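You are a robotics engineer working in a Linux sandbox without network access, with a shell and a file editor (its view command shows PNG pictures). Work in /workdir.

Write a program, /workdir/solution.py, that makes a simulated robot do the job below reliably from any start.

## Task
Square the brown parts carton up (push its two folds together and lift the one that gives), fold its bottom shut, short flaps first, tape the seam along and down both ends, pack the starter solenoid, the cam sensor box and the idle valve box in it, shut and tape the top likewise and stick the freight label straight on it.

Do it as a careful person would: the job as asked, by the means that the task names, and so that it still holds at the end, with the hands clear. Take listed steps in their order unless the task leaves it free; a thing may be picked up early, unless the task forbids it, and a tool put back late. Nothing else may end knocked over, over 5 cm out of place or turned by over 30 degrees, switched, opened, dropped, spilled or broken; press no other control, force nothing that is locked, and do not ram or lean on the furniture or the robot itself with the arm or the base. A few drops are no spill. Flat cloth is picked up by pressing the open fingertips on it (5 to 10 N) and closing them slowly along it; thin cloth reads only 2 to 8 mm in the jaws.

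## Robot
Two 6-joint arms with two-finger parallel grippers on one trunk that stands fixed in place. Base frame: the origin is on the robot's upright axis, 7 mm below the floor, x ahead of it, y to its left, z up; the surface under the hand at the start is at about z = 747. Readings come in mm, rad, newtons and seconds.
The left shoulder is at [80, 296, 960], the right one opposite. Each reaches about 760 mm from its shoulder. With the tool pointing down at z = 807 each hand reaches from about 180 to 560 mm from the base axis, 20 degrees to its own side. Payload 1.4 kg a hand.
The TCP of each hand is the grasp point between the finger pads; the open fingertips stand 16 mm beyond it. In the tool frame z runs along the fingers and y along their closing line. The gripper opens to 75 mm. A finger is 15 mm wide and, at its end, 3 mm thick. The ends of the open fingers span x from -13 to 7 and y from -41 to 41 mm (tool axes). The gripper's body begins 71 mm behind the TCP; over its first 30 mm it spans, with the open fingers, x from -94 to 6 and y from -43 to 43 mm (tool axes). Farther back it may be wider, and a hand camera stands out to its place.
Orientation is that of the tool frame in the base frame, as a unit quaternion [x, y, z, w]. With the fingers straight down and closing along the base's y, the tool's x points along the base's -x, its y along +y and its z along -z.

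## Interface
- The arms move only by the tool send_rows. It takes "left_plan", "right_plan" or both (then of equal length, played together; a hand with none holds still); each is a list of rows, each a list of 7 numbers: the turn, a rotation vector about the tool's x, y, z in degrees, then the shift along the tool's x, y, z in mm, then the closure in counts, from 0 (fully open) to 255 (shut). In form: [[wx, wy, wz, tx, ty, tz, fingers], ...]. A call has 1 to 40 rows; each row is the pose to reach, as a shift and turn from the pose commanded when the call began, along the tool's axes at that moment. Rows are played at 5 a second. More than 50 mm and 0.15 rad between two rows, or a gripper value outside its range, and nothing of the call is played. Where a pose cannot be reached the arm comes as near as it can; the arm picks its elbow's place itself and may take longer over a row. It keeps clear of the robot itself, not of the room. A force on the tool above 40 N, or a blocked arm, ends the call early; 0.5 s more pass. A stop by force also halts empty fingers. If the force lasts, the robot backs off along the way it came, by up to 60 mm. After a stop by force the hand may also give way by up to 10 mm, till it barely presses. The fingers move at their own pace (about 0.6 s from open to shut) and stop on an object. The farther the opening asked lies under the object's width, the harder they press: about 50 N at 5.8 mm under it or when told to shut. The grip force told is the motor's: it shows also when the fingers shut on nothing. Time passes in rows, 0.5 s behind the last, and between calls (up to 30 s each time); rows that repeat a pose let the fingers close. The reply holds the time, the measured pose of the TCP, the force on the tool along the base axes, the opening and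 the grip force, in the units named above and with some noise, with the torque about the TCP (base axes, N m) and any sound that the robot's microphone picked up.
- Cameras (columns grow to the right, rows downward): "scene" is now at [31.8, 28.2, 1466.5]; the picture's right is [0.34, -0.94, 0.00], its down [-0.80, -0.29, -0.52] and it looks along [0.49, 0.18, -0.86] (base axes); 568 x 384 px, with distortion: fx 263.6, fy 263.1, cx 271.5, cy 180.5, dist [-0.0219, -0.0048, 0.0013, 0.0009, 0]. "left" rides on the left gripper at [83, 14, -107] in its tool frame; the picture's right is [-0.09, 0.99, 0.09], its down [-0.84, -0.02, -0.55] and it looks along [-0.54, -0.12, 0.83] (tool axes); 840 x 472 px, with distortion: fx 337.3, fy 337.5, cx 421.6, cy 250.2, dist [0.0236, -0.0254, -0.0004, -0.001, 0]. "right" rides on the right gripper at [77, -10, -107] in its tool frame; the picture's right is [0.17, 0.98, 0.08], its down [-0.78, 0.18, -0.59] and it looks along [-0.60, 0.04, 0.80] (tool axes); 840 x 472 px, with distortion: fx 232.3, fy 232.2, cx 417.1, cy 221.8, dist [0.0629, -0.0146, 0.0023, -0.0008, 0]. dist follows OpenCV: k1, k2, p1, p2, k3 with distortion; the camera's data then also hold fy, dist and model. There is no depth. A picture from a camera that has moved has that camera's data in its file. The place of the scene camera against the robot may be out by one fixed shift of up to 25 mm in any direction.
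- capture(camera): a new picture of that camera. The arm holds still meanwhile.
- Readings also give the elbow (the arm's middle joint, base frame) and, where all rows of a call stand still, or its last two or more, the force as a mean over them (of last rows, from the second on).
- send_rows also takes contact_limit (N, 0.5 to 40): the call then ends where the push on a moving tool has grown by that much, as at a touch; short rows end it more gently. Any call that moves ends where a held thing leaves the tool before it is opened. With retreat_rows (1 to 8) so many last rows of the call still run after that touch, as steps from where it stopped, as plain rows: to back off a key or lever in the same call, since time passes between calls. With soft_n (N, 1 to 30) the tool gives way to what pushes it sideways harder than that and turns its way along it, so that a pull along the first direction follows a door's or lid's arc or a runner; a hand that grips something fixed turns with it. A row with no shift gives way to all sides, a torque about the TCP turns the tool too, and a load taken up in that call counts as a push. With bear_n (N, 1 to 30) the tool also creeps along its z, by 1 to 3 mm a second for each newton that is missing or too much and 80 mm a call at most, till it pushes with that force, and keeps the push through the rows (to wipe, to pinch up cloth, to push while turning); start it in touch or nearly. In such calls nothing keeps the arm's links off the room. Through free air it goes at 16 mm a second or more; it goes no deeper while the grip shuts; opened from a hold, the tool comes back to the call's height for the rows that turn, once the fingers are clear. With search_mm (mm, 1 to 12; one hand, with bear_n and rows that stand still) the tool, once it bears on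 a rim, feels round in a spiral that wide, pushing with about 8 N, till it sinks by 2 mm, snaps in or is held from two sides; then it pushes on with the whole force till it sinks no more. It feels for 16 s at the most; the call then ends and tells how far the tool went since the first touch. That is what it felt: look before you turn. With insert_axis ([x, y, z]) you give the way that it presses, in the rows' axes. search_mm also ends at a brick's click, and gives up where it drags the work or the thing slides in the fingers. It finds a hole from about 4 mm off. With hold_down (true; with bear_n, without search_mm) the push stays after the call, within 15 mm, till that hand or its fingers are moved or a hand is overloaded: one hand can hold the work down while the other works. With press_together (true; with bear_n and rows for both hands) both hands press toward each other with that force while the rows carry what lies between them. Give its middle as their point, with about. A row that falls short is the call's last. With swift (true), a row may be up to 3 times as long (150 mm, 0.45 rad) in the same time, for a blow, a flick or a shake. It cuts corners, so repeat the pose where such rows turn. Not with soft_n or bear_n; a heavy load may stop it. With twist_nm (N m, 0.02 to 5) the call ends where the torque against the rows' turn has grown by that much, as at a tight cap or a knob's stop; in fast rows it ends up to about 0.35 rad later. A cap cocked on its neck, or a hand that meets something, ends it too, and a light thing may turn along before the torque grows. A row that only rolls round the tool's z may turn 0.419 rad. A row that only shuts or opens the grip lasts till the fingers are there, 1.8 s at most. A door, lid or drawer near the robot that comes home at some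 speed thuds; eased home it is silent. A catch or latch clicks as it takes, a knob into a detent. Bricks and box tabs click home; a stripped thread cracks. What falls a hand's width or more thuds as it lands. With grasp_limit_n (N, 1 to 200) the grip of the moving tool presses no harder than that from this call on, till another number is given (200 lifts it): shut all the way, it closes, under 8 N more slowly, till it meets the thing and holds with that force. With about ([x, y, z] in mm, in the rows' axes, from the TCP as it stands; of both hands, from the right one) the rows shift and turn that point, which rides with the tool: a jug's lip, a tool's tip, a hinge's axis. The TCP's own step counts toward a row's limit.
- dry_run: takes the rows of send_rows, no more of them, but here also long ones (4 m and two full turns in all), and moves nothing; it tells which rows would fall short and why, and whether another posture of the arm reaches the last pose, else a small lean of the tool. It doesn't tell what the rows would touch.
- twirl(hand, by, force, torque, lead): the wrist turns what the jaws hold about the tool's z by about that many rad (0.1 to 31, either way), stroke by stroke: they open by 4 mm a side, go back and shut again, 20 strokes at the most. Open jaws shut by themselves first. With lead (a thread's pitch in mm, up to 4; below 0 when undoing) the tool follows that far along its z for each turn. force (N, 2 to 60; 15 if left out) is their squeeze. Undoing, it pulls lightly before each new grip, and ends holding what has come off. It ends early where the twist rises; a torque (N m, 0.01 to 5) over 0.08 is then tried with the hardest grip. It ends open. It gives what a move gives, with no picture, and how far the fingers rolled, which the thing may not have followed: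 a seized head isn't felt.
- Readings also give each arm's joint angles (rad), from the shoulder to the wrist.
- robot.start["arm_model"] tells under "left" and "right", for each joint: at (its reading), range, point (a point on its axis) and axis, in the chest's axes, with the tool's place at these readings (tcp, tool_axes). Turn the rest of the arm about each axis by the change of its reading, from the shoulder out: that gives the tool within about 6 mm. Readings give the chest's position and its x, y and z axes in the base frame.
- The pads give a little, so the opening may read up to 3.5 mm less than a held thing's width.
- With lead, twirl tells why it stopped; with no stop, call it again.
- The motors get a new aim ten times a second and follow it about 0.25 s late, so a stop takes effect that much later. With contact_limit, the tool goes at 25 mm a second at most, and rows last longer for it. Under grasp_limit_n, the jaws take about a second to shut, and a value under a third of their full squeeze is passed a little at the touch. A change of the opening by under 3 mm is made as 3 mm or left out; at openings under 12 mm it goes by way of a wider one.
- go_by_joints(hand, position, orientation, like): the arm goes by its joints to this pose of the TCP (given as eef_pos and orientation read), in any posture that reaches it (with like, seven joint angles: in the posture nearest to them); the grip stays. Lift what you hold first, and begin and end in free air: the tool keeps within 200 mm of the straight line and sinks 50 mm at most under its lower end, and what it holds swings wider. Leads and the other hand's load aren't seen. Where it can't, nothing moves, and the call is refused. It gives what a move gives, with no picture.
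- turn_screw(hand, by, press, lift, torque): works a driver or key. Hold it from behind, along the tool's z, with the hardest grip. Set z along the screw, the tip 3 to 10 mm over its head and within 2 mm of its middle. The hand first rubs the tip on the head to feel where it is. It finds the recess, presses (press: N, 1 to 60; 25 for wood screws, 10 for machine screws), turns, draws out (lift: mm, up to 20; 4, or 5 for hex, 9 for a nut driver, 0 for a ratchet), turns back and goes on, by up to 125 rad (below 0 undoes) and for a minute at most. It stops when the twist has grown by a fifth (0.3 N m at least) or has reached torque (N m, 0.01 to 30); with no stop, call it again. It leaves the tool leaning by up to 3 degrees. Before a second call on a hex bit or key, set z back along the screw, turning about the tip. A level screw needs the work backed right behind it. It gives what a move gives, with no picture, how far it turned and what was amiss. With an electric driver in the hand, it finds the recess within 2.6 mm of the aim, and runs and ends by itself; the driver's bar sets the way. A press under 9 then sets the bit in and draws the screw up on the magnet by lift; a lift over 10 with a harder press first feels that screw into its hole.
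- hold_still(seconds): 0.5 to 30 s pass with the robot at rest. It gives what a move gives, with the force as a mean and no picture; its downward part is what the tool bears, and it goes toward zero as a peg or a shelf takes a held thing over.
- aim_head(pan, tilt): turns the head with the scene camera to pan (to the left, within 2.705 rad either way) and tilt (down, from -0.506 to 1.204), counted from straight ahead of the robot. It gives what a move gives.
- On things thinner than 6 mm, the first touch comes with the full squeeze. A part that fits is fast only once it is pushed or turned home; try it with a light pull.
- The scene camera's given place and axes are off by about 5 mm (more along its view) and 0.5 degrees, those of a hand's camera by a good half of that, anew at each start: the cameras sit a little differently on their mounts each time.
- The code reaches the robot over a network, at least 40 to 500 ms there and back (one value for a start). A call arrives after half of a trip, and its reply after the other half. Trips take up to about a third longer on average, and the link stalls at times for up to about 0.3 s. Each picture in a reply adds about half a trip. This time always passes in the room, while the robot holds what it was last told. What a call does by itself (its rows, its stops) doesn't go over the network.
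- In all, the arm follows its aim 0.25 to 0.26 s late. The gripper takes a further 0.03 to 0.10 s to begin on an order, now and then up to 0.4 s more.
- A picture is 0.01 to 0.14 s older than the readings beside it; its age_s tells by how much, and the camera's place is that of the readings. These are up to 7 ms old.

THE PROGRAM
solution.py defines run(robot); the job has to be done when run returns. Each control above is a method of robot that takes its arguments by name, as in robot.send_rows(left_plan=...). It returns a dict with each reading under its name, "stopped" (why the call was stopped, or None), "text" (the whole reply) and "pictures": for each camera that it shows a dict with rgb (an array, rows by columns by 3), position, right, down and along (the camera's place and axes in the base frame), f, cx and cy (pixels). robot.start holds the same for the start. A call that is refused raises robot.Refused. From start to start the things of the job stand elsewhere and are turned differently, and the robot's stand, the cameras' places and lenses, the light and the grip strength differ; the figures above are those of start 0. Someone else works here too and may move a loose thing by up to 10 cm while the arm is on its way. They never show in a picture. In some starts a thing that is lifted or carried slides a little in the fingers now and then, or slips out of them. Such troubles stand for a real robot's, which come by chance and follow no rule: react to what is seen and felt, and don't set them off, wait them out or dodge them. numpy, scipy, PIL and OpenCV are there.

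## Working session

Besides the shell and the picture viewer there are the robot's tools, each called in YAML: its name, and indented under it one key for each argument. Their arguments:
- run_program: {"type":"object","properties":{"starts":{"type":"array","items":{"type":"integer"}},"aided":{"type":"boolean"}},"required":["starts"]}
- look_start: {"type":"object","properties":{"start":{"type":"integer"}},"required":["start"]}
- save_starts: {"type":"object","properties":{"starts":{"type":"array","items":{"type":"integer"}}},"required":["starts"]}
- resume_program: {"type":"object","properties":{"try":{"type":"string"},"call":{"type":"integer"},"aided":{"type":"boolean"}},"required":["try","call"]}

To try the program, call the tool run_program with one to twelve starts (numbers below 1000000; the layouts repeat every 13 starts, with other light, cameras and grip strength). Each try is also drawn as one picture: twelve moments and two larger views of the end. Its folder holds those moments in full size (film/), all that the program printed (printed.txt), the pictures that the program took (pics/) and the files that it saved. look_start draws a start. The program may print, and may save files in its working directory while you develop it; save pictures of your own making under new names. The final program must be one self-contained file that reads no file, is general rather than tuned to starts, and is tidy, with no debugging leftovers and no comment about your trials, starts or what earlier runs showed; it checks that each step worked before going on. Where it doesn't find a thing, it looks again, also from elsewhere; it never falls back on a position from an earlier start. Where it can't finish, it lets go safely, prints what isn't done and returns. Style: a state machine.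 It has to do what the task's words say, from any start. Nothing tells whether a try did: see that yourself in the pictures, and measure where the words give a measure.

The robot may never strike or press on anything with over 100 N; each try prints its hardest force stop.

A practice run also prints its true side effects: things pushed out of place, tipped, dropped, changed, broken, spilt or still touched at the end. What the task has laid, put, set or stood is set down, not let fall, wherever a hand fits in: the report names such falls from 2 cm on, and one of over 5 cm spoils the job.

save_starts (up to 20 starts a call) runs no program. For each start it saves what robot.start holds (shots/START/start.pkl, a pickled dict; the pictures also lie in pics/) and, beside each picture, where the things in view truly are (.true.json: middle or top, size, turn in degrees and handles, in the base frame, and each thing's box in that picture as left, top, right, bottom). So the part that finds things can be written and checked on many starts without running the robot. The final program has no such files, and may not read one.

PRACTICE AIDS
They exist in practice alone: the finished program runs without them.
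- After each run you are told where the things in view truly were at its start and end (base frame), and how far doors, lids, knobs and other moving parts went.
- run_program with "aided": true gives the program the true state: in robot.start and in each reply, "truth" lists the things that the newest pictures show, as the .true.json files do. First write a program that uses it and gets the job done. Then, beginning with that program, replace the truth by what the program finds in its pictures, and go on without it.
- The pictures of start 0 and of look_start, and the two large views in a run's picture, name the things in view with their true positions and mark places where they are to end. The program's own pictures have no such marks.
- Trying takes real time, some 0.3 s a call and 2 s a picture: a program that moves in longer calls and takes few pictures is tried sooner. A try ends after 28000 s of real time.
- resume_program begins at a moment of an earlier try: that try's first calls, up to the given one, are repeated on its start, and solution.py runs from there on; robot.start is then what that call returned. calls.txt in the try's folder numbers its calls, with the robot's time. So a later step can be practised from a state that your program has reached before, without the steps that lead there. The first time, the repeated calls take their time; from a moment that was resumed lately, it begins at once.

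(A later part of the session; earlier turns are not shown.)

```bash
cd /workdir && ls -la . dev runs | head -120 && wc -l dev/*.py
```

```text
.:
total 88
drwxr-xr-x  7 agent agent  4096 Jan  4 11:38 .
drwxr-xr-x 22 root  root   4096 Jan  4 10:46 ..
-rwxr-xr-x  1 agent agent    89 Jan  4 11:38 b
drwxr-xr-x  2 agent agent  4096 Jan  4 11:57 dev
-rwxr-xr-x  1 agent agent   264 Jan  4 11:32 last
drwxr-xr-x  2 agent agent  4096 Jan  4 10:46 pics
drwxr-xr-x 29 agent agent  4096 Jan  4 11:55 runs
drwxr-xr-x 15 agent agent  4096 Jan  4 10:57 shots
-rw-r--r--  1 agent agent 50871 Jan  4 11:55 solution.py
drwxr-xr-x  3 agent agent  4096 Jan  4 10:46 start0

dev:
total 148
drwxr-xr-x 2 agent agent  4096 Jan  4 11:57 .
drwxr-xr-x 7 agent agent  4096 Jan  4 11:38 ..
-rw-r--r-- 1 agent agent   503 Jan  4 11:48 build.py
-rw-r--r-- 1 agent agent  5474 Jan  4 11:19 calib.py
-rw-r--r-- 1 agent agent  4373 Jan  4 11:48 devlib.py
-rw-r--r-- 1 agent agent  3702 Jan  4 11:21 dv.py
-rw-r--r-- 1 agent agent  1498 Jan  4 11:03 e1.py
-rw-r--r-- 1 agent agent  2777 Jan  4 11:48 e10.py
-rw-r--r-- 1 agent agent   942 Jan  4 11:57 e11a.py
-rw-r--r-- 1 agent agent  2543 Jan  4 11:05 e2.py
-rw-r--r-- 1 agent agent  2004 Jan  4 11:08 e3.py
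-rw-r--r-- 1 agent agent  1146 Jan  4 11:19 e4.py
-rw-r--r-- 1 agent agent  1561 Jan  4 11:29 e5.py
-rw-r--r-- 1 agent agent   249 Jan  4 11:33 e6.py
-rw-r--r-- 1 agent agent   413 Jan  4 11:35 e7.py
-rw-r--r-- 1 agent agent  1990 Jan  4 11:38 e8.py
-rw-r--r-- 1 agent agent  1287 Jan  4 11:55 e9.py
-rw-r--r-- 1 agent agent  1544 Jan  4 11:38 fake.py
-rw-r--r-- 1 agent agent  2626 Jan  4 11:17 fitcal.py
-rw-r--r-- 1 agent agent  1080 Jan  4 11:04 fitkin.py
-rw-r--r-- 1 agent agent 15209 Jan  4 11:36 lay.pkl
-rw-r--r-- 1 agent agent  4707 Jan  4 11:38 lib0.py
-rw-r--r-- 1 agent agent  3892 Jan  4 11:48 model.py
-rw-r--r-- 1 agent agent   790 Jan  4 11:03 mont.py
-rw-r--r-- 1 agent agent   674 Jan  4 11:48 off.py
-rw-r--r-- 1 agent agent  3152 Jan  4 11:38 plan.py
-rw-r--r-- 1 agent agent  7462 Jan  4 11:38 rig.py
-rw-r--r-- 1 agent agent  5531 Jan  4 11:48 see.py
-rw-r--r-- 1 agent agent  2634 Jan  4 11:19 vis0.py

runs:
total 116
drwxr-xr-x 29 agent agent 4096 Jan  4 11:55 .
drwxr-xr-x  7 agent agent 4096 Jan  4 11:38 ..
drwxr-xr-x  3 agent agent 4096 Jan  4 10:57 002_start1
drwxr-xr-x  4 agent agent 4096 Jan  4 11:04 003_start8
drwxr-xr-x  4 agent agent 4096 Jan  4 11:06 004_start8
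drwxr-xr-x  4 agent agent 4096 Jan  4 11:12 005_start1
drwxr-xr-x  4 agent agent 4096 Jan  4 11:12 005_start17
drwxr-xr-x  4 agent agent 4096 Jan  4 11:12 005_start8
drwxr-xr-x  4 agent agent 4096 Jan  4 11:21 006_start8
drwxr-xr-x  4 agent agent 4096 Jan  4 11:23 007_start8
drwxr-xr-x  4 agent agent 4096 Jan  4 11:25 008_start8
drwxr-xr-x  4 agent agent 4096 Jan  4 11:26 009_start8
drwxr-xr-x  4 agent agent 4096 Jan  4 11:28 010_start8
drwxr-xr-x  4 agent agent 4096 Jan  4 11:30 011_start8
drwxr-xr-x  4 agent agent 4096 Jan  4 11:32 012_start8
drwxr-xr-x  4 agent agent 4096 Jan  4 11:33 013_start8
drwxr-xr-x  4 agent agent 4096 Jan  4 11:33 014_start8
drwxr-xr-x  4 agent agent 4096 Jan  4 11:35 015_start8
drwxr-xr-x  4 agent agent 4096 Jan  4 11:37 016_start8
drwxr-xr-x  4 agent agent 4096 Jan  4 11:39 017_start8
drwxr-xr-x  4 agent agent 4096 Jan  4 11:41 018_start8
drwxr-xr-x  4 agent agent 4096 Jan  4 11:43 019_start8
drwxr-xr-x  4 agent agent 4096 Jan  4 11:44 020_start8
drwxr-xr-x  4 agent agent 4096 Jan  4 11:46 021_start8
drwxr-xr-x  4 agent agent 4096 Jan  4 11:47 022_start8
drwxr-xr-x  4 agent agent 4096 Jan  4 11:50 023_start11
drwxr-xr-x  4 agent agent 4096 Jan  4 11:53 024_start11
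drwxr-xr-x  4 agent agent 4096 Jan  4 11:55 025_start8
drwxr-xr-x  4 agent agent 4096 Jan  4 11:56 026_start8
    7 dev/build.py
   97 dev/calib.py
   65 dev/devlib.py
   61 dev/dv.py
   33 dev/e1.py
   37 dev/e10.py
   18 dev/e11a.py
   45 dev/e2.py
   42 dev/e3.py
   20 dev/e4.py
   25 dev/e5.py
    5 dev/e6.py
    7 dev/e7.py
   32 dev/e8.py
   22 dev/e9.py
   24 dev/fake.py
   37 dev/fitcal.py
   20 dev/fitkin.py
  141 dev/lib0.py
   71 dev/model.py
   17 dev/mont.py
   14 dev/off.py
   69 dev/plan.py
  172 dev/rig.py
  107 dev/see.py
   53 dev/vis0.py
 1241 total
```

```bash
cd /workdir && cat dev/lib0.py dev/vis0.py dev/rig.py
```

```text
import math
import numpy as np
import cv2
from scipy.spatial.transform import Rotation as Rot

X, Y, UP = np.eye(3)
HANDS = ("left", "right")
SIDE = {"left": 1.0, "right": -1.0}
JOINT_LO = np.array([-2.58309, -1.53589, 0.03491, -1.53589, 0.03491, -2.05949])
JOINT_HI = np.array([3.01942, 2.05949, 3.05433, 1.53589, 3.10669, 2.05949])
SHOULDER_Z, UPPER, FORE, FORE_BEND = 960.0, 264.0, math.hypot(245, 60), math.atan2(60, 245)
WRIST, TOOL_Z, TOOL_X = 74.0, 166.3, 44.0


def vec(*a):
    return np.array(a, float)


def unit(v):
    v = np.asarray(v, float)
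    return v / np.linalg.norm(v)


def sind(deg):
    return np.sin(np.radians(deg))


def cosd(deg):
    return np.cos(np.radians(deg))


def heading(v):
    return math.degrees(math.atan2(v[1], v[0]))


def wrap(deg, period=360.0):
    return (deg + period / 2) % period - period / 2


def pose(p, R=np.eye(3)):
    p = np.asarray(p, float)
    T = np.zeros(np.broadcast_shapes(p.shape[:-1], R.shape[:-2]) + (4, 4))
    T[..., :3, :3], T[..., :3, 3], T[..., 3, 3] = R, p, 1
    return T


def frame(z, y):
    z = unit(z)
    y = np.asarray(y, float)
    y = unit(y - z * (y @ z))
    return np.column_stack([np.cross(y, z), y, z])


def rot(axis, deg):
    x, y, z = unit(axis)
    W = np.array([[0, -z, y], [z, 0, -x], [-y, x, 0]])
    deg = np.asarray(deg, float)[..., None, None]
    return np.eye(3) + sind(deg) * W + (1 - cosd(deg)) * (W @ W)


def turn(axis, deg):
    return pose(np.zeros(3), rot(axis, deg))


def inv(T):
    return pose(-T[:3, :3].T @ T[:3, 3], T[:3, :3].T)


def apply(T, p):
    return np.asarray(p, float) @ T[:3, :3].T + T[:3, 3]


def rotvec(R):
    return Rot.from_matrix(R).as_rotvec()


def blend(A, B, s):
    part = Rot.from_rotvec(s * rotvec(A[:3, :3].T @ B[:3, :3])).as_matrix()
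    return pose(A[:3, 3] + s * (B[:3, 3] - A[:3, 3]), A[:3, :3] @ part)


def links(hand, q):
    """Shoulder, elbow, the two wrist points, the wrist's axis and the tool's pose, for one posture or many."""
    s, q = SIDE[hand], np.moveaxis(np.degrees(q), -1, 0)
    R = rot(UP, -s * q[0])
    shoulder = vec(60, 300 * s, SHOULDER_Z) + R @ vec(20, 0, 0)
    elbow = shoulder + R @ rot(Y, q[1]) @ vec(0, 0, UPPER)
    pitch = elbow + R @ rot(Y, q[1] + q[2] - 90) @ vec(245, 0, 60)
    R = R @ rot(Y, q[1] + q[2] + q[3] - 180)
    wrist, axis = pitch + R @ vec(0, 0, -WRIST), R @ X
    R = R @ rot(X, s * (q[4] - 90)) @ rot(UP, s * q[5]) * vec(-1, 1, -1)
    return shoulder, elbow, pitch, wrist, axis, pose(wrist + R @ vec(TOOL_X, 0, TOOL_Z), R)


def fk(hand, q):
    return links(hand, q)[-1]


def ik(hand, T, offsets=0.0):
    """Joint readings for one tool pose or many, and how far (rad) they stay inside their ranges."""
    s, R = SIDE[hand], T[..., :3, :3]
    w = T[..., :3, 3] - R @ vec(TOOL_X, 0, TOOL_Z) - vec(60, 300 * s, SHOULDER_Z)
    azimuth = np.arctan2(w[..., 1], w[..., 0])
    R = rot(UP, -np.degrees(azimuth)) @ R
    pitch = np.arctan2(-R[..., 0, 2], -R[..., 2, 2])
    side = np.arcsin(np.clip(R[..., 1, 2], -1, 1))
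    R = rot(X, -np.degrees(side)) @ rot(Y, -np.degrees(pitch)) @ R
    roll = np.arctan2(-R[..., 0, 1], R[..., 1, 1])
    r = np.hypot(w[..., 0], w[..., 1]) - 20 + WRIST * np.sin(pitch)
    h = w[..., 2] + WRIST * np.cos(pitch)
    d = np.hypot(r, h)
    bend = np.arccos(np.clip((d * d - UPPER ** 2 - FORE ** 2) / (2 * UPPER * FORE), -1, 1))
    q2 = np.arctan2(r, h) - np.arctan2(FORE * np.sin(bend), UPPER + FORE * np.cos(bend))
    q3 = bend + FORE_BEND
    q = np.stack([-s * azimuth, q2, q3, pitch + np.pi - q2 - q3, np.pi / 2 + s * side, s * roll], -1) - offsets
    return q, np.minimum(np.minimum(q - JOINT_LO, JOINT_HI - q).min(-1), (UPPER + FORE - 4 - d) / 100)


def pose_of(reading, hand):
    return pose(reading[hand + "_eef_pos"], Rot.from_quat(reading[hand + "_orientation"]).as_matrix())


def joint_axes(hand, q):
    """A point on each joint's axis, the axes, and the tool's pose."""
    s = SIDE[hand]
    shoulder, elbow, pitch, wrist, swing, T = links(hand, q)
    across = vec(math.sin(s * q[0]), math.cos(q[0]), 0)
    points = np.array([vec(60, 300 * s, SHOULDER_Z), shoulder, elbow, pitch, wrist, wrist])
    return points, np.array([-s * UP, across, across, across, s * swing, -s * T[:3, 2]]), T


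def torques(hand, q, force, at=None, moment=(0, 0, 0)):
    """Joint torques (N m) that put a force (N) on the point `at`, the TCP if none is given."""
    points, axes, T = joint_axes(hand, q)
    arm = (T[:3, 3] if at is None else at) - points
    return np.sum(axes * (np.cross(arm / 1000, force) + moment), 1)


def small_pose(x):
    """A pose from a shift (mm) and a rotation vector (degrees)."""
    return pose(x[:3], cv2.Rodrigues(np.radians(x[3:6]))[0])
class View:
    """A picture with its lens and its place."""

    def __init__(self, pic):
        self.rgb = np.ascontiguousarray(pic["rgb"])
        self.K = np.array([[pic["f"], 0, pic["cx"]], [0, pic.get("fy", pic["f"]), pic["cy"]], [0, 0, 1.0]])
        self.dist = np.array(pic.get("dist", np.zeros(5)), float)
        u, _, vt = np.linalg.svd(np.column_stack([pic["right"], pic["down"], pic["along"]]))
        self.T = pose(pic["position"], u @ vt)
        self.h, self.w = self.rgb.shape[:2]
        r = np.linspace(0, 2.6, 131)
        slope = 1 + 3 * self.dist[0] * r ** 2 + 5 * self.dist[1] * r ** 4 + 7 * self.dist[4] * r ** 6
        self.reach = r[np.minimum.accumulate(slope) > 0.35][-1]

    def project(self, points, T=None):
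        c = apply(inv(self.T if T is None else T), points)
        z = np.maximum(c[..., 2], 1e-3)
        x, y = c[..., 0] / z, c[..., 1] / z
        k1, k2, p1, p2, k3 = self.dist
        r2 = np.minimum(x * x + y * y, self.reach ** 2)
        g = 1 + r2 * (k1 + r2 * (k2 + r2 * k3))
        u = x * g + 2 * p1 * x * y + p2 * (r2 + 2 * x * x)
        v = y * g + p1 * (r2 + 2 * y * y) + 2 * p2 * x * y
        out = np.stack([self.K[0, 0] * u + self.K[0, 2], self.K[1, 1] * v + self.K[1, 2]], -1)
        return np.where((x * x + y * y > self.reach ** 2)[..., None], -1e4, out)

    def rays(self, pixels):
        px = np.asarray(pixels, float)
        xy = cv2.undistortPoints(px.reshape(-1, 1, 2), self.K, self.dist).reshape(px.shape)
        return np.concatenate([xy, np.ones(px.shape[:-1] + (1,))], -1) @ self.T[:3, :3].T

    def on_level(self, pixels, z):
        d = self.rays(pixels)
        return self.T[:3, 3] + d * ((z - self.T[2, 3]) / d[..., 2:])

    def sample(self, points, image=None):
        px = self.project(points).astype(np.float32)
        return cv2.remap(self.rgb if image is None else image, px[..., 0], px[..., 1], cv2.INTER_LINEAR)


def refine(residuals, x, spread, rounds=6, prior=None, soft=1.0):
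    """Robust Gauss-Newton; `spread` is how far each unknown is expected to lie from `prior`."""
    x, spread = np.array(x, float), np.asarray(spread, float)
    prior = np.zeros(len(x)) if prior is None else np.array(prior, float)
    for _ in range(rounds):
        r = residuals(x)
        J = np.column_stack([(residuals(x + 1e-3 * e) - r) / 1e-3 for e in np.diag(spread)])
        w = 1 / (1 + (r / max(soft, 1.5 * np.median(np.abs(r)))) ** 2)
        step = np.linalg.solve(J.T @ (J * w[:, None]) + np.eye(len(x)), J.T @ (w * r) + (x - prior) / spread)
        x -= step * spread
        if np.abs(step).max() < 2e-3:
            break
    return x
class Failed(Exception):
    """A step of the job cannot be finished."""


OPEN, SHUT = 0, 255
STIFFNESS = vec(80, 80, 80, 10, 10, 10)
PARK = vec(-1.15, 0.2, 1.5, 1.35, 1.57, -0.6)


def closure(width):
    return 255 * (1 - min(max(width, 0.0), 75.0) / 75.0)


def apart(A, B):
    """How far two poses lie apart in mm, a turn counting as its arc at a third of a metre."""
    return max(np.linalg.norm(A[:3, 3] - B[:3, 3]), 330 * np.linalg.norm(rotvec(A[:3, :3].T @ B[:3, :3])))


def tip_at(point, R, tip=(0, 0, 16)):
    """The tool pose that puts a point of the tool, by default the fingertips, at `point`."""
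    return pose(point - R @ np.asarray(tip, float), R)


def pushing(T, force, at=None):
    arm = np.zeros(3) if at is None else (at - T[:3, 3]) / 1000
    return T, np.r_[force, np.cross(arm, force)]


class Arm:
    """One arm: its calibration (joint offsets, base and camera mount) and its last command."""

    def __init__(self, hand, start):
        self.hand = hand
        self.error = np.zeros(18)
        self.command = pose_of(start, hand)
        self.mount = inv(self.command) @ View(start["pictures"][hand]).T
        self.grip = OPEN
        self.load = np.zeros(6)
        self.lead = np.zeros(6)
        self.held = np.zeros((0, 4))

    def base(self, error):
        foot = pose([60, 300 * SIDE[self.hand], SHOULDER_Z - 40])
        return foot @ small_pose(error[6:12]) @ inv(foot)

    def tool(self, q, error=None):
        error = self.error if error is None else error
        return self.base(error) @ fk(self.hand, q + np.radians(error[:6]))

    def camera(self, q, error=None):
        error = self.error if error is None else error
        return self.tool(q, error) @ self.mount @ small_pose(error[12:])

    def joints(self, T):
        return ik(self.hand, inv(self.base(self.error)) @ T, np.radians(self.error[:6]))

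    def aim(self):
        return self.tool(ik(self.hand, self.command)[0] - self.lead)


class Rig:
    """Moves both arms in calibrated coordinates and takes calibrated pictures."""

    def __init__(self, robot):
        self.robot = robot
        self.reading = robot.start
        self.arms = {h: Arm(h, robot.start) for h in HANDS}
        self.scene_error = np.zeros(6)
        self.table = 742.0
        self.room = {}

    def joints(self, hand):
        return ik(hand, pose_of(self.reading, hand))[0]

    def tool(self, hand):
        return self.arms[hand].tool(self.joints(hand))

    def aim(self, hand):
        return self.arms[hand].aim()

    def force(self, hand):
        return np.array(self.reading.get(hand + "_mean force", self.reading[hand + "_ft_force"]), float)

    def opening(self, hand):
        return self.reading[hand + "_opening"]

    def margin(self, hand, T):
        return self.arms[hand].joints(T)[1]

    def raw_view(self, camera):
        return View(self.robot.capture(camera=camera)["pictures"][camera])

    def scene_pose(self, T, error):
        return pose(T[:3, 3] + error[:3], small_pose(error)[:3, :3] @ T[:3, :3])

    def look(self, camera="scene"):
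        view = self.raw_view(camera)
        if camera == "scene":
            view.T = self.scene_pose(view.T, self.scene_error)
        else:
            arm = self.arms[camera]
            view.T = arm.camera(ik(camera, view.T @ inv(arm.mount))[0])
        return view

    def play(self, paths, grips=None, **options):
        """Plays lists of joint readings, one a row; returns why the robot stopped, if it did."""
        for hand, grip in (grips or {}).items():
            self.arms[hand].grip = grip
        count = len(next(iter(paths.values())))
        size = math.ceil(count / math.ceil(count / 40))
        for first in range(0, count, size):
            plans = {}
            for hand, path in paths.items():
                arm = self.arms[hand]
                steps = [inv(arm.command) @ fk(hand, q) for q in path[first:first + size]]
                plans[hand + "_plan"] = [
                    [*np.degrees(rotvec(D[:3, :3])).tolist(), *D[:3, 3].tolist(), float(arm.grip)] for D in steps]
            self.reading = self.robot.send_rows(**plans, **options)
            stopped = self.reading["stopped"]
            for hand, path in paths.items():
                self.arms[hand].command = (pose_of(self.reading, hand) if stopped
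                                           else fk(hand, path[first:first + size][-1]))
            if stopped:
                return stopped
        return None

    def move(self, speed=150.0, rest=1, grips=None, options=None, **ways):
        """Straight lines through each hand's tool poses, in step. A pose may come with the push to exert there."""
        ways = {h: [k if isinstance(k, tuple) else (k, np.zeros(6)) for k in (w if isinstance(w, list) else [w])]
                for h, w in ways.items()}
        last = {h: (self.aim(h), self.arms[h].load) for h in ways}
        paths, leads = {h: [] for h in ways}, {}
        for k in range(max(map(len, ways.values()))):
            goal = {h: w[min(k, len(w) - 1)] for h, w in ways.items()}
            length = max(apart(last[h][0], goal[h][0]) + 6 * np.linalg.norm((goal[h][1] - last[h][1])[:3])
                         + 30 * np.linalg.norm((goal[h][1] - last[h][1])[3:]) for h in ways)
            count = max(1, math.ceil(length / (speed / 5)))
            for h in ways:
                for s in np.arange(1, count + 1) / count:
                    T, load = blend(last[h][0], goal[h][0], s), (1 - s) * last[h][1] + s * goal[h][1]
                    q, margin = self.arms[h].joints(T)
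                    if margin < -0.03:
                        raise Failed(f"the {h} hand cannot reach {np.round(T[:3, 3])} {np.round(q, 2)}")
                    leads[h] = np.clip(q + torques(h, q, load[:3], moment=load[3:]) / STIFFNESS, JOINT_LO, JOINT_HI) - q
                    paths[h].append(q + leads[h])
            last = goal
        stopped = self.play({h: p + p[-1:] * rest for h, p in paths.items()}, grips, **(options or {}))
        for h in ways:
            self.arms[h].load, self.arms[h].lead = (np.zeros(6), np.zeros(6)) if stopped else (last[h][1], leads[h])
        return stopped

    def swing(self, rest=1, grips=None, step=44.0, **goals):
        """Joint-space moves through the joint readings or tool poses given for each hand."""
        paths = {}
        for hand, way in goals.items():
            last, paths[hand] = ik(hand, self.arms[hand].command)[0], []
            for goal in [way] if isinstance(way, np.ndarray) else way:
                if goal.ndim == 2:
                    goal, margin = self.arms[hand].joints(goal)
                    if margin < -0.03:
                        raise Failed(f"a pose is out of the {hand} hand's reach")
                probe = [fk(hand, q) for q in np.linspace(last, goal, 13)]
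                rate = max(apart(a, b) for a, b in zip(probe, probe[1:]))
                paths[hand] += list(np.linspace(last, goal, max(1, math.ceil(12 * rate / step)) + 1)[1:])
                last = goal
            self.arms[hand].load, self.arms[hand].lead = np.zeros(6), np.zeros(6)
        count = max(map(len, paths.values())) + rest
        return self.play({h: p + p[-1:] * (count - len(p)) for h, p in paths.items()}, grips)

    def grip(self, rows=4, options=None, **grips):
        paths = {h: [ik(h, self.arms[h].command)[0]] * rows for h in grips}
        return self.play(paths, grips, **(options or {}))
```

```bash
cd /workdir && cat dev/model.py dev/plan.py dev/see.py dev/devlib.py; cat b last
```

```text
FINGER_BALLS = np.array([[-1, 1, 12, 4], [2, 2, 2, 5], [-10, 2, 2, 5], [-20, 3, -8, 5], [0, 4, -14, 7], [-16, 5, -20, 7],
                         [-32, 5, -22, 6], [-2, 8, -35, 9], [-25, 8, -37, 10], [-48, 8, -39, 9], [-5, 12, -54, 12],
                         [-35, 12, -55, 12], [-62, 12, -56, 12], [-88, 12, -59, 10]], float)
BODY_BALLS = np.array([[x, y, -76, 17] for x in (-10, -44, -78) for y in (-35, 0, 35)]
                      + [[-44, 0, z, 30] for z in (-105, -140, -175)]
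                      + [[x, 0, -126, 9] for x in (0, 20, 40, 60)] + [[86, 0, -122, 24]], float)
LENGTH, WIDTH, HEIGHT, FLAP, CARD = 230.0, 160.0, 101.0, 80.0, 3.5


def hand_balls(width):
    """Balls (x, y, z, radius in the tool's axes) that fill out a hand opened to `width`."""
    finger = FINGER_BALLS + [0, width / 2, 0, 0]
    return np.vstack([finger, finger * [1, -1, 1, 1], BODY_BALLS])


def moved(T, balls):
    centres = balls[:, :3] @ np.swapaxes(T[..., :3, :3], -1, -2) + T[..., None, :3, 3]
    return np.concatenate([centres, np.broadcast_to(balls[:, 3:], centres.shape[:-1] + (1,))], -1)


def arm_balls(arm, q, tool_balls):
    """Balls round an arm and its hand, in the base frame, for one posture or many."""
    shoulder, elbow, pitch, wrist, axis, T = links(arm.hand, q + np.radians(arm.error[:6]))
    centres = [elbow + s * (pitch - elbow) for s in np.linspace(0, 1, 6)]
    centres += [(shoulder + elbow) / 2, wrist + 62 * axis]
    base = arm.base(arm.error)
    centres = apply(base, np.stack(centres, -2))
    radii = np.broadcast_to(vec(60, 65, 58, 50, 42, 42, 48, 40)[:, None], centres.shape[:-1] + (1,))
    return np.concatenate([np.concatenate([centres, radii], -1), moved(base @ T, tool_balls)], -2)


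def box_gap(balls, boxes):
    """The least distance between each set of balls and a list of boxes (pose, size)."""
    gap = np.full(balls.shape[:-2], 1e3)
    for T, size in boxes:
        d = np.abs(apply(inv(T), balls[..., :3])) - np.asarray(size) / 2
        d = np.sqrt((np.maximum(d, 0) ** 2).sum(-1)) + np.minimum(d.max(-1), 0)
        gap = np.minimum(gap, (d - balls[..., 3]).min(-1))
    return gap


def ball_gap(balls, others):
    a, b = balls[..., :3], others[..., :3]
    squares = (a * a).sum(-1)[..., None] + (b * b).sum(-1)[..., None, :] - 2 * a @ np.swapaxes(b, -1, -2)
    return (np.sqrt(np.maximum(squares, 0)) - balls[..., 3:] - others[..., None, :, 3]).min((-1, -2))


def wall(K, side, square=90.0):
    """A wall's middle, x pointing out of it. Sides 0 to 3: right end, back, left end, front."""
    across = WIDTH / 2 * vec(cosd(square), sind(square), 0)
    place = (LENGTH / 2 * X, across + 2 * Y, -LENGTH / 2 * X, -across - 2 * Y)[side]
    return K @ pose(place, rot(UP, 90 * side + (0 if side % 2 else square - 90)))


def hinge(K, side, end=1, square=90.0):
    """A flap's hinge: x points out of the wall, z along the unfolded flap."""
    return wall(K, side, square) @ turn(X, 90 - 90 * end) @ pose([0, 0, HEIGHT / 2 - (0 if side % 2 else CARD)])


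def carton_boxes(K, upper=(0, 0, 0, 0), lower=(0, 0, 0, 0), square=90.0):
    """The walls and flaps of the carton about its middle K (x along the seam), the flaps folded by those angles."""
    boxes = [(wall(K, side, square), (CARD, (WIDTH, LENGTH)[side % 2], HEIGHT)) for side in range(4)]
    return boxes + [(hinge(K, side, end, square) @ turn(Y, -angles[side]) @ pose([0, 0, FLAP / 2]),
                     (CARD, (WIDTH, LENGTH)[side % 2] - 6, FLAP))
                    for end, angles in ((1, upper), (-1, lower)) for side in range(4) if angles[side] is not None]


def lying(table, x, y, yaw, square):
    """The middle of a carton that lies on its front wall, whose middle is at x, y, the bottom toward the robot."""
    return (pose([x, y, table + CARD / 2], rot(UP, yaw) @ rot(X, 90))
            @ pose([WIDTH / 2 * cosd(square), WIDTH / 2 * sind(square) + 2, 0]))
OTHER = {"left": "right", "right": "left"}


def fixtures(table):
    """The bench, and the robot's own shelf and mast, as boxes."""
    return {"bench": [(pose([600, 0, table - 100]), (1200, 2400, 200))],
            "robot": [(pose([-50, 0, 800]), (400, 1000, 204)), (pose([-20, 0, 1200]), (140, 140, 700))]}


def tool_balls(arm, width=None):
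    return np.vstack([hand_balls(75 * (1 - arm.grip / 255) if width is None else width), arm.held])


def clearance(rig, hand, q, skip=(), width=None):
    """How far the arm, at each of the postures q, stays from the room and from the other arm."""
    arm, other = rig.arms[hand], rig.arms[OTHER[hand]]
    balls = arm_balls(arm, q, tool_balls(arm, width))
    gap = box_gap(balls, [box for name, boxes in rig.room.items() if name not in skip for box in boxes])
    if "arm" in skip:
        return gap
    return np.minimum(gap, ball_gap(balls, arm_balls(other, rig.joints(other.hand), tool_balls(other))))


def leeway(rig, hand, ways, skip=(), width=None):
    """For each way (a series of tool poses) the least room to spare: mm of clearance, or 0.01 rad in a joint."""
    q, margin = rig.arms[hand].joints(ways)
    spare = 100 * margin.min(-1)
    good = np.flatnonzero(spare > 0)
    for part in np.array_split(good, 1 + len(good) * q.shape[1] // 1500):
        if len(part):
            spare[part] = np.minimum(spare[part], clearance(rig, hand, q[part], skip, width).min(-1))
    return spare


def route(rig, hand, goal, skip, width):
    """Postures that lead the arm to `goal` clear of the room: straight if it can, else by one or two detours."""
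    start = rig.joints(hand)
    ends = clearance(rig, hand, np.array([start, goal]), skip, width)
    share = np.linspace(0, 1, 25)[:, None]

    def spare(way):
        q = np.concatenate([a + share * (b - a) for a, b in zip([start] + way, way)])
        wanted = np.minimum(ends[0] - 3 + 25 * np.abs(q - start).max(1), ends[1] - 3 + 25 * np.abs(q - goal).max(1))
        return (clearance(rig, hand, q, skip, width) - np.minimum(wanted, 22)).min()

    best, chance = (spare([goal]), [goal]), np.random.default_rng(0)
    for k in range(1200):
        if best[0] >= 0:
            break
        spread = min(0.12 + k / 400, 0.9)
        stops = [start + s * (goal - start) for s in ((0.5,), (0.1, 0.9))[k % 2]]
        way = [np.clip(q + spread * (chance.normal(size=6) * 0.7 - vec(0, 1, 0, 0, 0, 0)), JOINT_LO + 0.2,
                       JOINT_HI - 0.2) for q in stops] + [goal]
        best = max(best, (spare(way), way), key=lambda found: found[0])
    if best[0] < -8:
        raise Failed(f"the {hand} arm finds no clear way")
    return best[1]


def travel(rig, hand, goal, grip=None, skip=(), rest=1):
    """Takes a hand through free air to a tool pose or a posture."""
    arm = rig.arms[hand]
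    if goal.ndim == 2:
        goal, margin = arm.joints(goal)
        if margin < -0.03:
            raise Failed(f"a pose is out of the {hand} hand's reach")
    grip = arm.grip if grip is None else grip
    way = route(rig, hand, goal, skip, 75 * (1 - grip / 255))
    return rig.swing(rest=rest, grips={hand: grip}, **{hand: way})
CORNERS = np.array([[x, y, z] for x in (-0.5, 0.5) for y in (-0.5, 0.5) for z in (-0.5, 0.5)])
EDGE_POINTS = np.array([[a + s * (b - a), a + (s + 0.02) * (b - a)] for i, a in enumerate(CORNERS) for b in CORNERS[:i]
                        if np.abs(a - b).sum() == 1 for s in np.linspace(0.06, 0.92, 9)])


def chroma(rgb):
    """Colour without brightness: the logarithms of red over green and of green over blue."""
    logs = np.log(np.asarray(rgb, np.float32) + 6)
    return logs[..., :2] - logs[..., 1:]


def likeness(view, colour, ground):
    """A map that is 1 where the picture has that chroma and falls to 0 at the chroma of the ground."""
    d = chroma(cv2.GaussianBlur(view.rgb.astype(np.float32), (0, 0), 0.7)) - ground
    axis = (colour - ground) / np.sum((colour - ground) ** 2)
    along, aside = d @ axis, d @ vec(-axis[1], axis[0])
    return (np.clip(along, 0, 1) * np.clip(2 - 2.5 * np.abs(aside), 0, 1)).astype(np.float32)


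def silhouette(view, hulls, scale=1):
    mask = np.zeros((scale * view.h, scale * view.w), np.uint8)
    for points in hulls:
        px = view.project(points.reshape(-1, 3))
        px = px[px[:, 0] > -9e3]
        if len(px) > 2:
            cv2.fillConvexPoly(mask, cv2.convexHull(np.round(scale * (px + 0.5) - 0.5).astype(np.int32)), 1)
    return mask


def pick(image, px, border=0):
    px = px.astype(np.float32)
    return cv2.remap(image, px[..., 0], px[..., 1], cv2.INTER_LINEAR, borderValue=border)


def box_edges(boxes):
    return [apply(T, EDGE_POINTS * size) for T, size in boxes]


def outline_matches(view, likely, solids, reach):
    """For the edge points on the solids' outline: their numbers, normals and the nearest step in the map."""
    px = view.project(np.concatenate(solids))
    run = px[:, 1] - px[:, 0]
    length = np.linalg.norm(run, axis=1)
    px, normal = px[:, 0], run[:, ::-1] * [1, -1] / (length[:, None] + 1e-9)
    sides = pick(silhouette(view, solids, 3).astype(np.float32),
                 3 * (px[:, None] + normal[:, None] * [[-0.7], [0.7]] + 0.5) - 0.5, np.nan)
    normal *= np.sign(sides[:, :1] - sides[:, 1:])
    on = np.flatnonzero((np.abs(sides[:, 0] - sides[:, 1]) > 0.9) & (length > 0.08))
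    if not len(on):
        return on, normal[on], px[on], 0
    steps = np.arange(-reach - 3, reach + 3.1, 0.25)
    profile = pick(likely, px[on, None] + normal[on, None] * steps[:, None], np.nan)
    seen = ~np.isnan(profile).any(1)
    taps = np.linspace(-3, 3, 25)
    taps = -taps * np.exp(-taps ** 2 / 3)
    fall = np.lib.stride_tricks.sliding_window_view(np.nan_to_num(profile), 25, 1) @ taps / taps[:12].sum()
    best = np.argmax(fall * (1 - 0.3 * (steps[12:-12] / reach) ** 2), 1)
    good = seen & (fall.max(1) > 0.25) & (best > 0) & (best < fall.shape[1] - 1)
    return on[good], normal[on[good]], (px[on] + normal[on] * steps[12:-12][best, None])[good], int(seen.sum())


def fit_outline(maps, shape, x, spread, reaches=(12, 7, 4, 2.5)):
    """Fits shape(x), a list of convex solids, to maps of (view, likeness). Also gives the share of it that fits."""
    prior, share = np.array(x, float), 0.0
    for reach in reaches:
        found = [outline_matches(view, likely, shape(x), reach) for view, likely in maps]

        def residuals(x):
            points = np.concatenate(shape(x))[:, 0]
            return np.concatenate([((view.project(points[on]) - target) * normal).sum(1)
                                   for (view, _), (on, normal, target, _) in zip(maps, found)])

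        if sum(len(f[0]) for f in found) < 8:
            return prior, 0.0
        x = refine(residuals, x, spread, 4, prior, reach / 4)
        share = np.sum(np.abs(residuals(x)) < 1.2) / sum(f[3] for f in found)
    return x, share


def best_rectangle(score, grid, size, yaws, rim):
    """The place and yaw at which a rectangle is fullest of `score` against a rim round it."""
    step = grid[0, 0, 0] - grid[1, 0, 0]
    n = int((math.hypot(*size) / 2 + 1.5 * rim) / step)
    offsets = -step * np.dstack([*np.mgrid[-n:n + 1, -n:n + 1], np.zeros((2 * n + 1, 2 * n + 1))])
    best = (-1e9,)
    for yaw in yaws:
        out = (np.abs(offsets @ rot(UP, yaw))[..., :2] - np.asarray(size) / 2).max(-1)
        inner, outer = out < 0, (out >= 0) & (out < rim)
        fit = cv2.filter2D(score, -1, inner / inner.sum() - outer / outer.sum(), borderType=cv2.BORDER_CONSTANT)
        _, value, _, (col, row) = cv2.minMaxLoc(fit)
        best = max(best, (value, *grid[row, col, :2], yaw))
    return best[0], vec(*best[1:])


def find_flat_carton(view, table):
    """The flat carton's place (x, y, yaw of its front wall), how well it fits, and the chroma of card and bench."""
    grid = level_grid(190, 740, -560, 260, table + 6, 4.0)
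    colours = chroma(cv2.GaussianBlur(view.sample(grid), (0, 0), 1))
    tint = colours.sum(-1)
    _, (x, y, yaw) = best_rectangle(np.clip(tint - np.percentile(tint, 20), 0, 0.5), grid,
                                    (LENGTH + WIDTH, HEIGHT + 2 * FLAP), range(-150, -30, 3), 20)
    out = (np.abs((grid - vec(x, y, 0)) @ rot(UP, yaw))[..., :2] - [(LENGTH + WIDTH) / 2, HEIGHT / 2 + FLAP]).max(-1)
    card, bench = np.median(colours[out < -15], 0), np.median(colours[(out > 10) & (out < 60)], 0)
    start = vec(x - WIDTH / 2 * cosd(yaw), y - WIDTH / 2 * sind(yaw), yaw)
    place, share = fit_outline([(view, likeness(view, card, bench))],
                               lambda p: box_edges(carton_boxes(lying(table, *p, 2), square=2)), start, (20, 20, 5))
    return place, share, card, bench
import pickle, base64, copy
np.set_printoptions(precision=1,suppress=True,linewidth=170)
class Spy:
    """counts calls, keeps the newest truth"""
    def __init__(s,robot,n=0):
        s.r=robot; s.n=n; s.start=robot.start; s.Refused=robot.Refused; s.truth={}; s.fresh=set(); s.eat(robot.start); s.pics=[]
    def eat(s,r):
        s.fresh=set()
        for t in r.get('truth') or []:
            k=t['name'].replace('brown parts carton ','').replace('brown parts ',''); s.truth[k]=t; s.fresh.add(k)
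    def __getattr__(s,name):
        def f(**k):
            r=getattr(s.r,name)(**k); s.n+=1; s.eat(r)
            if r.get('stopped'): log('STOP',s.n,r['stopped'])
            if name!='dry_run':
                ex=[l for l in r['text'].split('\n') if not l.startswith(('left_','right_','chest','head pan','clock','taken')) and 'joints allow' not in l]
                if ex: log('NOTE',s.n,ex)
            return r
        return f
def log(*a):
    with open('log.txt','a') as f: print(*a,file=f)
def angles(sp):
    ab=lambda k:''.join(w[0] for w in k.split()[:2])
    c=sp.truth.get('carton') if 'carton' in sp.fresh else None
    w=[(180-sp.truth[k]['now'] if k[0]=='b' else sp.truth[k]['now']) for k in sorted(sp.fresh) if k.endswith('wall')]
    return (f"W={w[-1]:.1f} " if w else '')+' '.join(f"{ab(k)}={sp.truth[k]['now']:.0f}" for k in sorted(sp.fresh,key=lambda k:k.split()[::-1]) if k.endswith('flap') and abs(sp.truth[k]['now'])>1.5)+(f" |{vec(*c['centre']).astype(int)} y{c['yaw']:.0f} t{c['tilt']}" if c else '')
def checkpoint(name,rig,**more):
    r=copy.copy(rig); r.robot=None; r.reading={k:v for k,v in r.reading.items() if k!='pictures'}
    pickle.dump(dict(n=rig.robot.n,rig={**r.__dict__,'arms':{h:a.__dict__ for h,a in r.arms.items()}},more=more,truth=rig.robot.truth),open(f'ck_{name}.pkl','wb')); log('checkpoint',name,rig.robot.n)
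def restore(robot):
    d=pickle.loads(base64.b64decode(CK)); rig=Rig.__new__(Rig); rig.__dict__.update(d['rig']); rig.robot=Spy(robot,d['n']); rig.robot.truth={**d['truth'],**rig.robot.truth}
    for h in HANDS:
        a=Arm.__new__(Arm); a.load=np.zeros(6); a.lead=np.zeros(6); a.held=np.zeros((0,4)); a.__dict__.update(d['rig']['arms'][h]); rig.arms[h]=a
    if not getattr(rig,'room',None):
        rig.room=fixtures(rig.table)
        for k,t in rig.robot.truth.items():
            if 'size' in t and 'centre' in t and k not in ('carton','freight label'): rig.room[k]=[(pose(vec(*t['centre'])+[11,-2,2],rot(UP,t['yaw'])),t['size'])]
        rig.room['leaflet']=[(pose([760,-260,850]),(60,420,260))]
    return rig,d['more']
def snap(rig,name,cam='scene'):
    v=rig.look(cam); cv2.imwrite(f's_{rig.robot.n:03d}_{name}.png',v.rgb[...,::-1]); pickle.dump({k:x for k,x in v.__dict__.items() if k!='rgb'},open(f's_{rig.robot.n:03d}_{name}.pkl','wb')); return v
def I(a): return '['+' '.join(str(int(round(x))) for x in a)+']'
def state(rig,tag,hands=HANDS):
    log(rig.robot.n,tag,*[f"{h[0]}{I(rig.tool(h)[:3,3])} d{I((rig.tool(h)-rig.aim(h))[:3,3])} r{I(np.degrees(rotvec(rig.tool(h)[:3,:3]@rig.aim(h)[:3,:3].T)))} F{I(rig.force(h))}"+(f" o{rig.opening(h):.1f}" if 0.4<rig.opening(h)<74 else '') for h in hands],angles(rig.robot))
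def viewpose(rig,hand,target,dist,along=(0,0,-1),floor=None):
    mount=rig.arms[hand].mount[:3,3]; best=None; along=unit(along)
    B=frame(along,[0.3,1,0.1]); q0=rig.joints(hand)
    for t in (0,8,16,24,32,42):
        for a in range(0,360,45) if t else (0,):
            d=B@rot(UP,a)@rot([1,0,0],t)@UP
            for r in range(0,360,15):
                R=frame(d,B[:,1])@rot(UP,r)@rot([0,1,0],17)
                T=pose(target-dist*d-R@mount,R); q,m=rig.arms[hand].joints(T)
                if m>0.08 and apply(T,[0,0,16])[2]>(floor or rig.table+80):
                    s=t-10*min(m,.4)+2*np.abs(q-q0).max()
                    if best is None or s<best[0]: best=(s,T)
    return best[1]
def run(robot):
    import traceback
    try: main(robot)
    except Exception as e: log(' < '.join(f'{f.name}:{f.line[:70]}' for f in traceback.extract_tb(e.__traceback__)[:0:-1]),repr(e))
def overlay(view,solids,scale=2,col=(0,255,255)):
    im=cv2.resize(view.rgb[...,::-1],None,fx=scale,fy=scale,interpolation=cv2.INTER_CUBIC)
    for p in view.project(np.concatenate(solids)[:,0]): cv2.circle(im,tuple(np.round((p+.5)*scale-.5).astype(int).tolist()),0,col,-1)
    return im
#!/bin/bash
cd /workdir; python3 dev/build.py "$@" && [ -n "$2" ] && python3 dev/fake.py
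#!/bin/bash
# last [cols scale]: log of the newest run, and its snaps as /tmp/m.jpg
rm -f /tmp/m.jpg; d=$(ls -d /workdir/runs/* | tail -1); echo $d; cat $d/log.txt
ls $d/s_*.png >/dev/null 2>&1 && python3 /workdir/dev/mont.py /tmp/m.jpg ${1:-2} ${2:-1} $d/s_*.png
```

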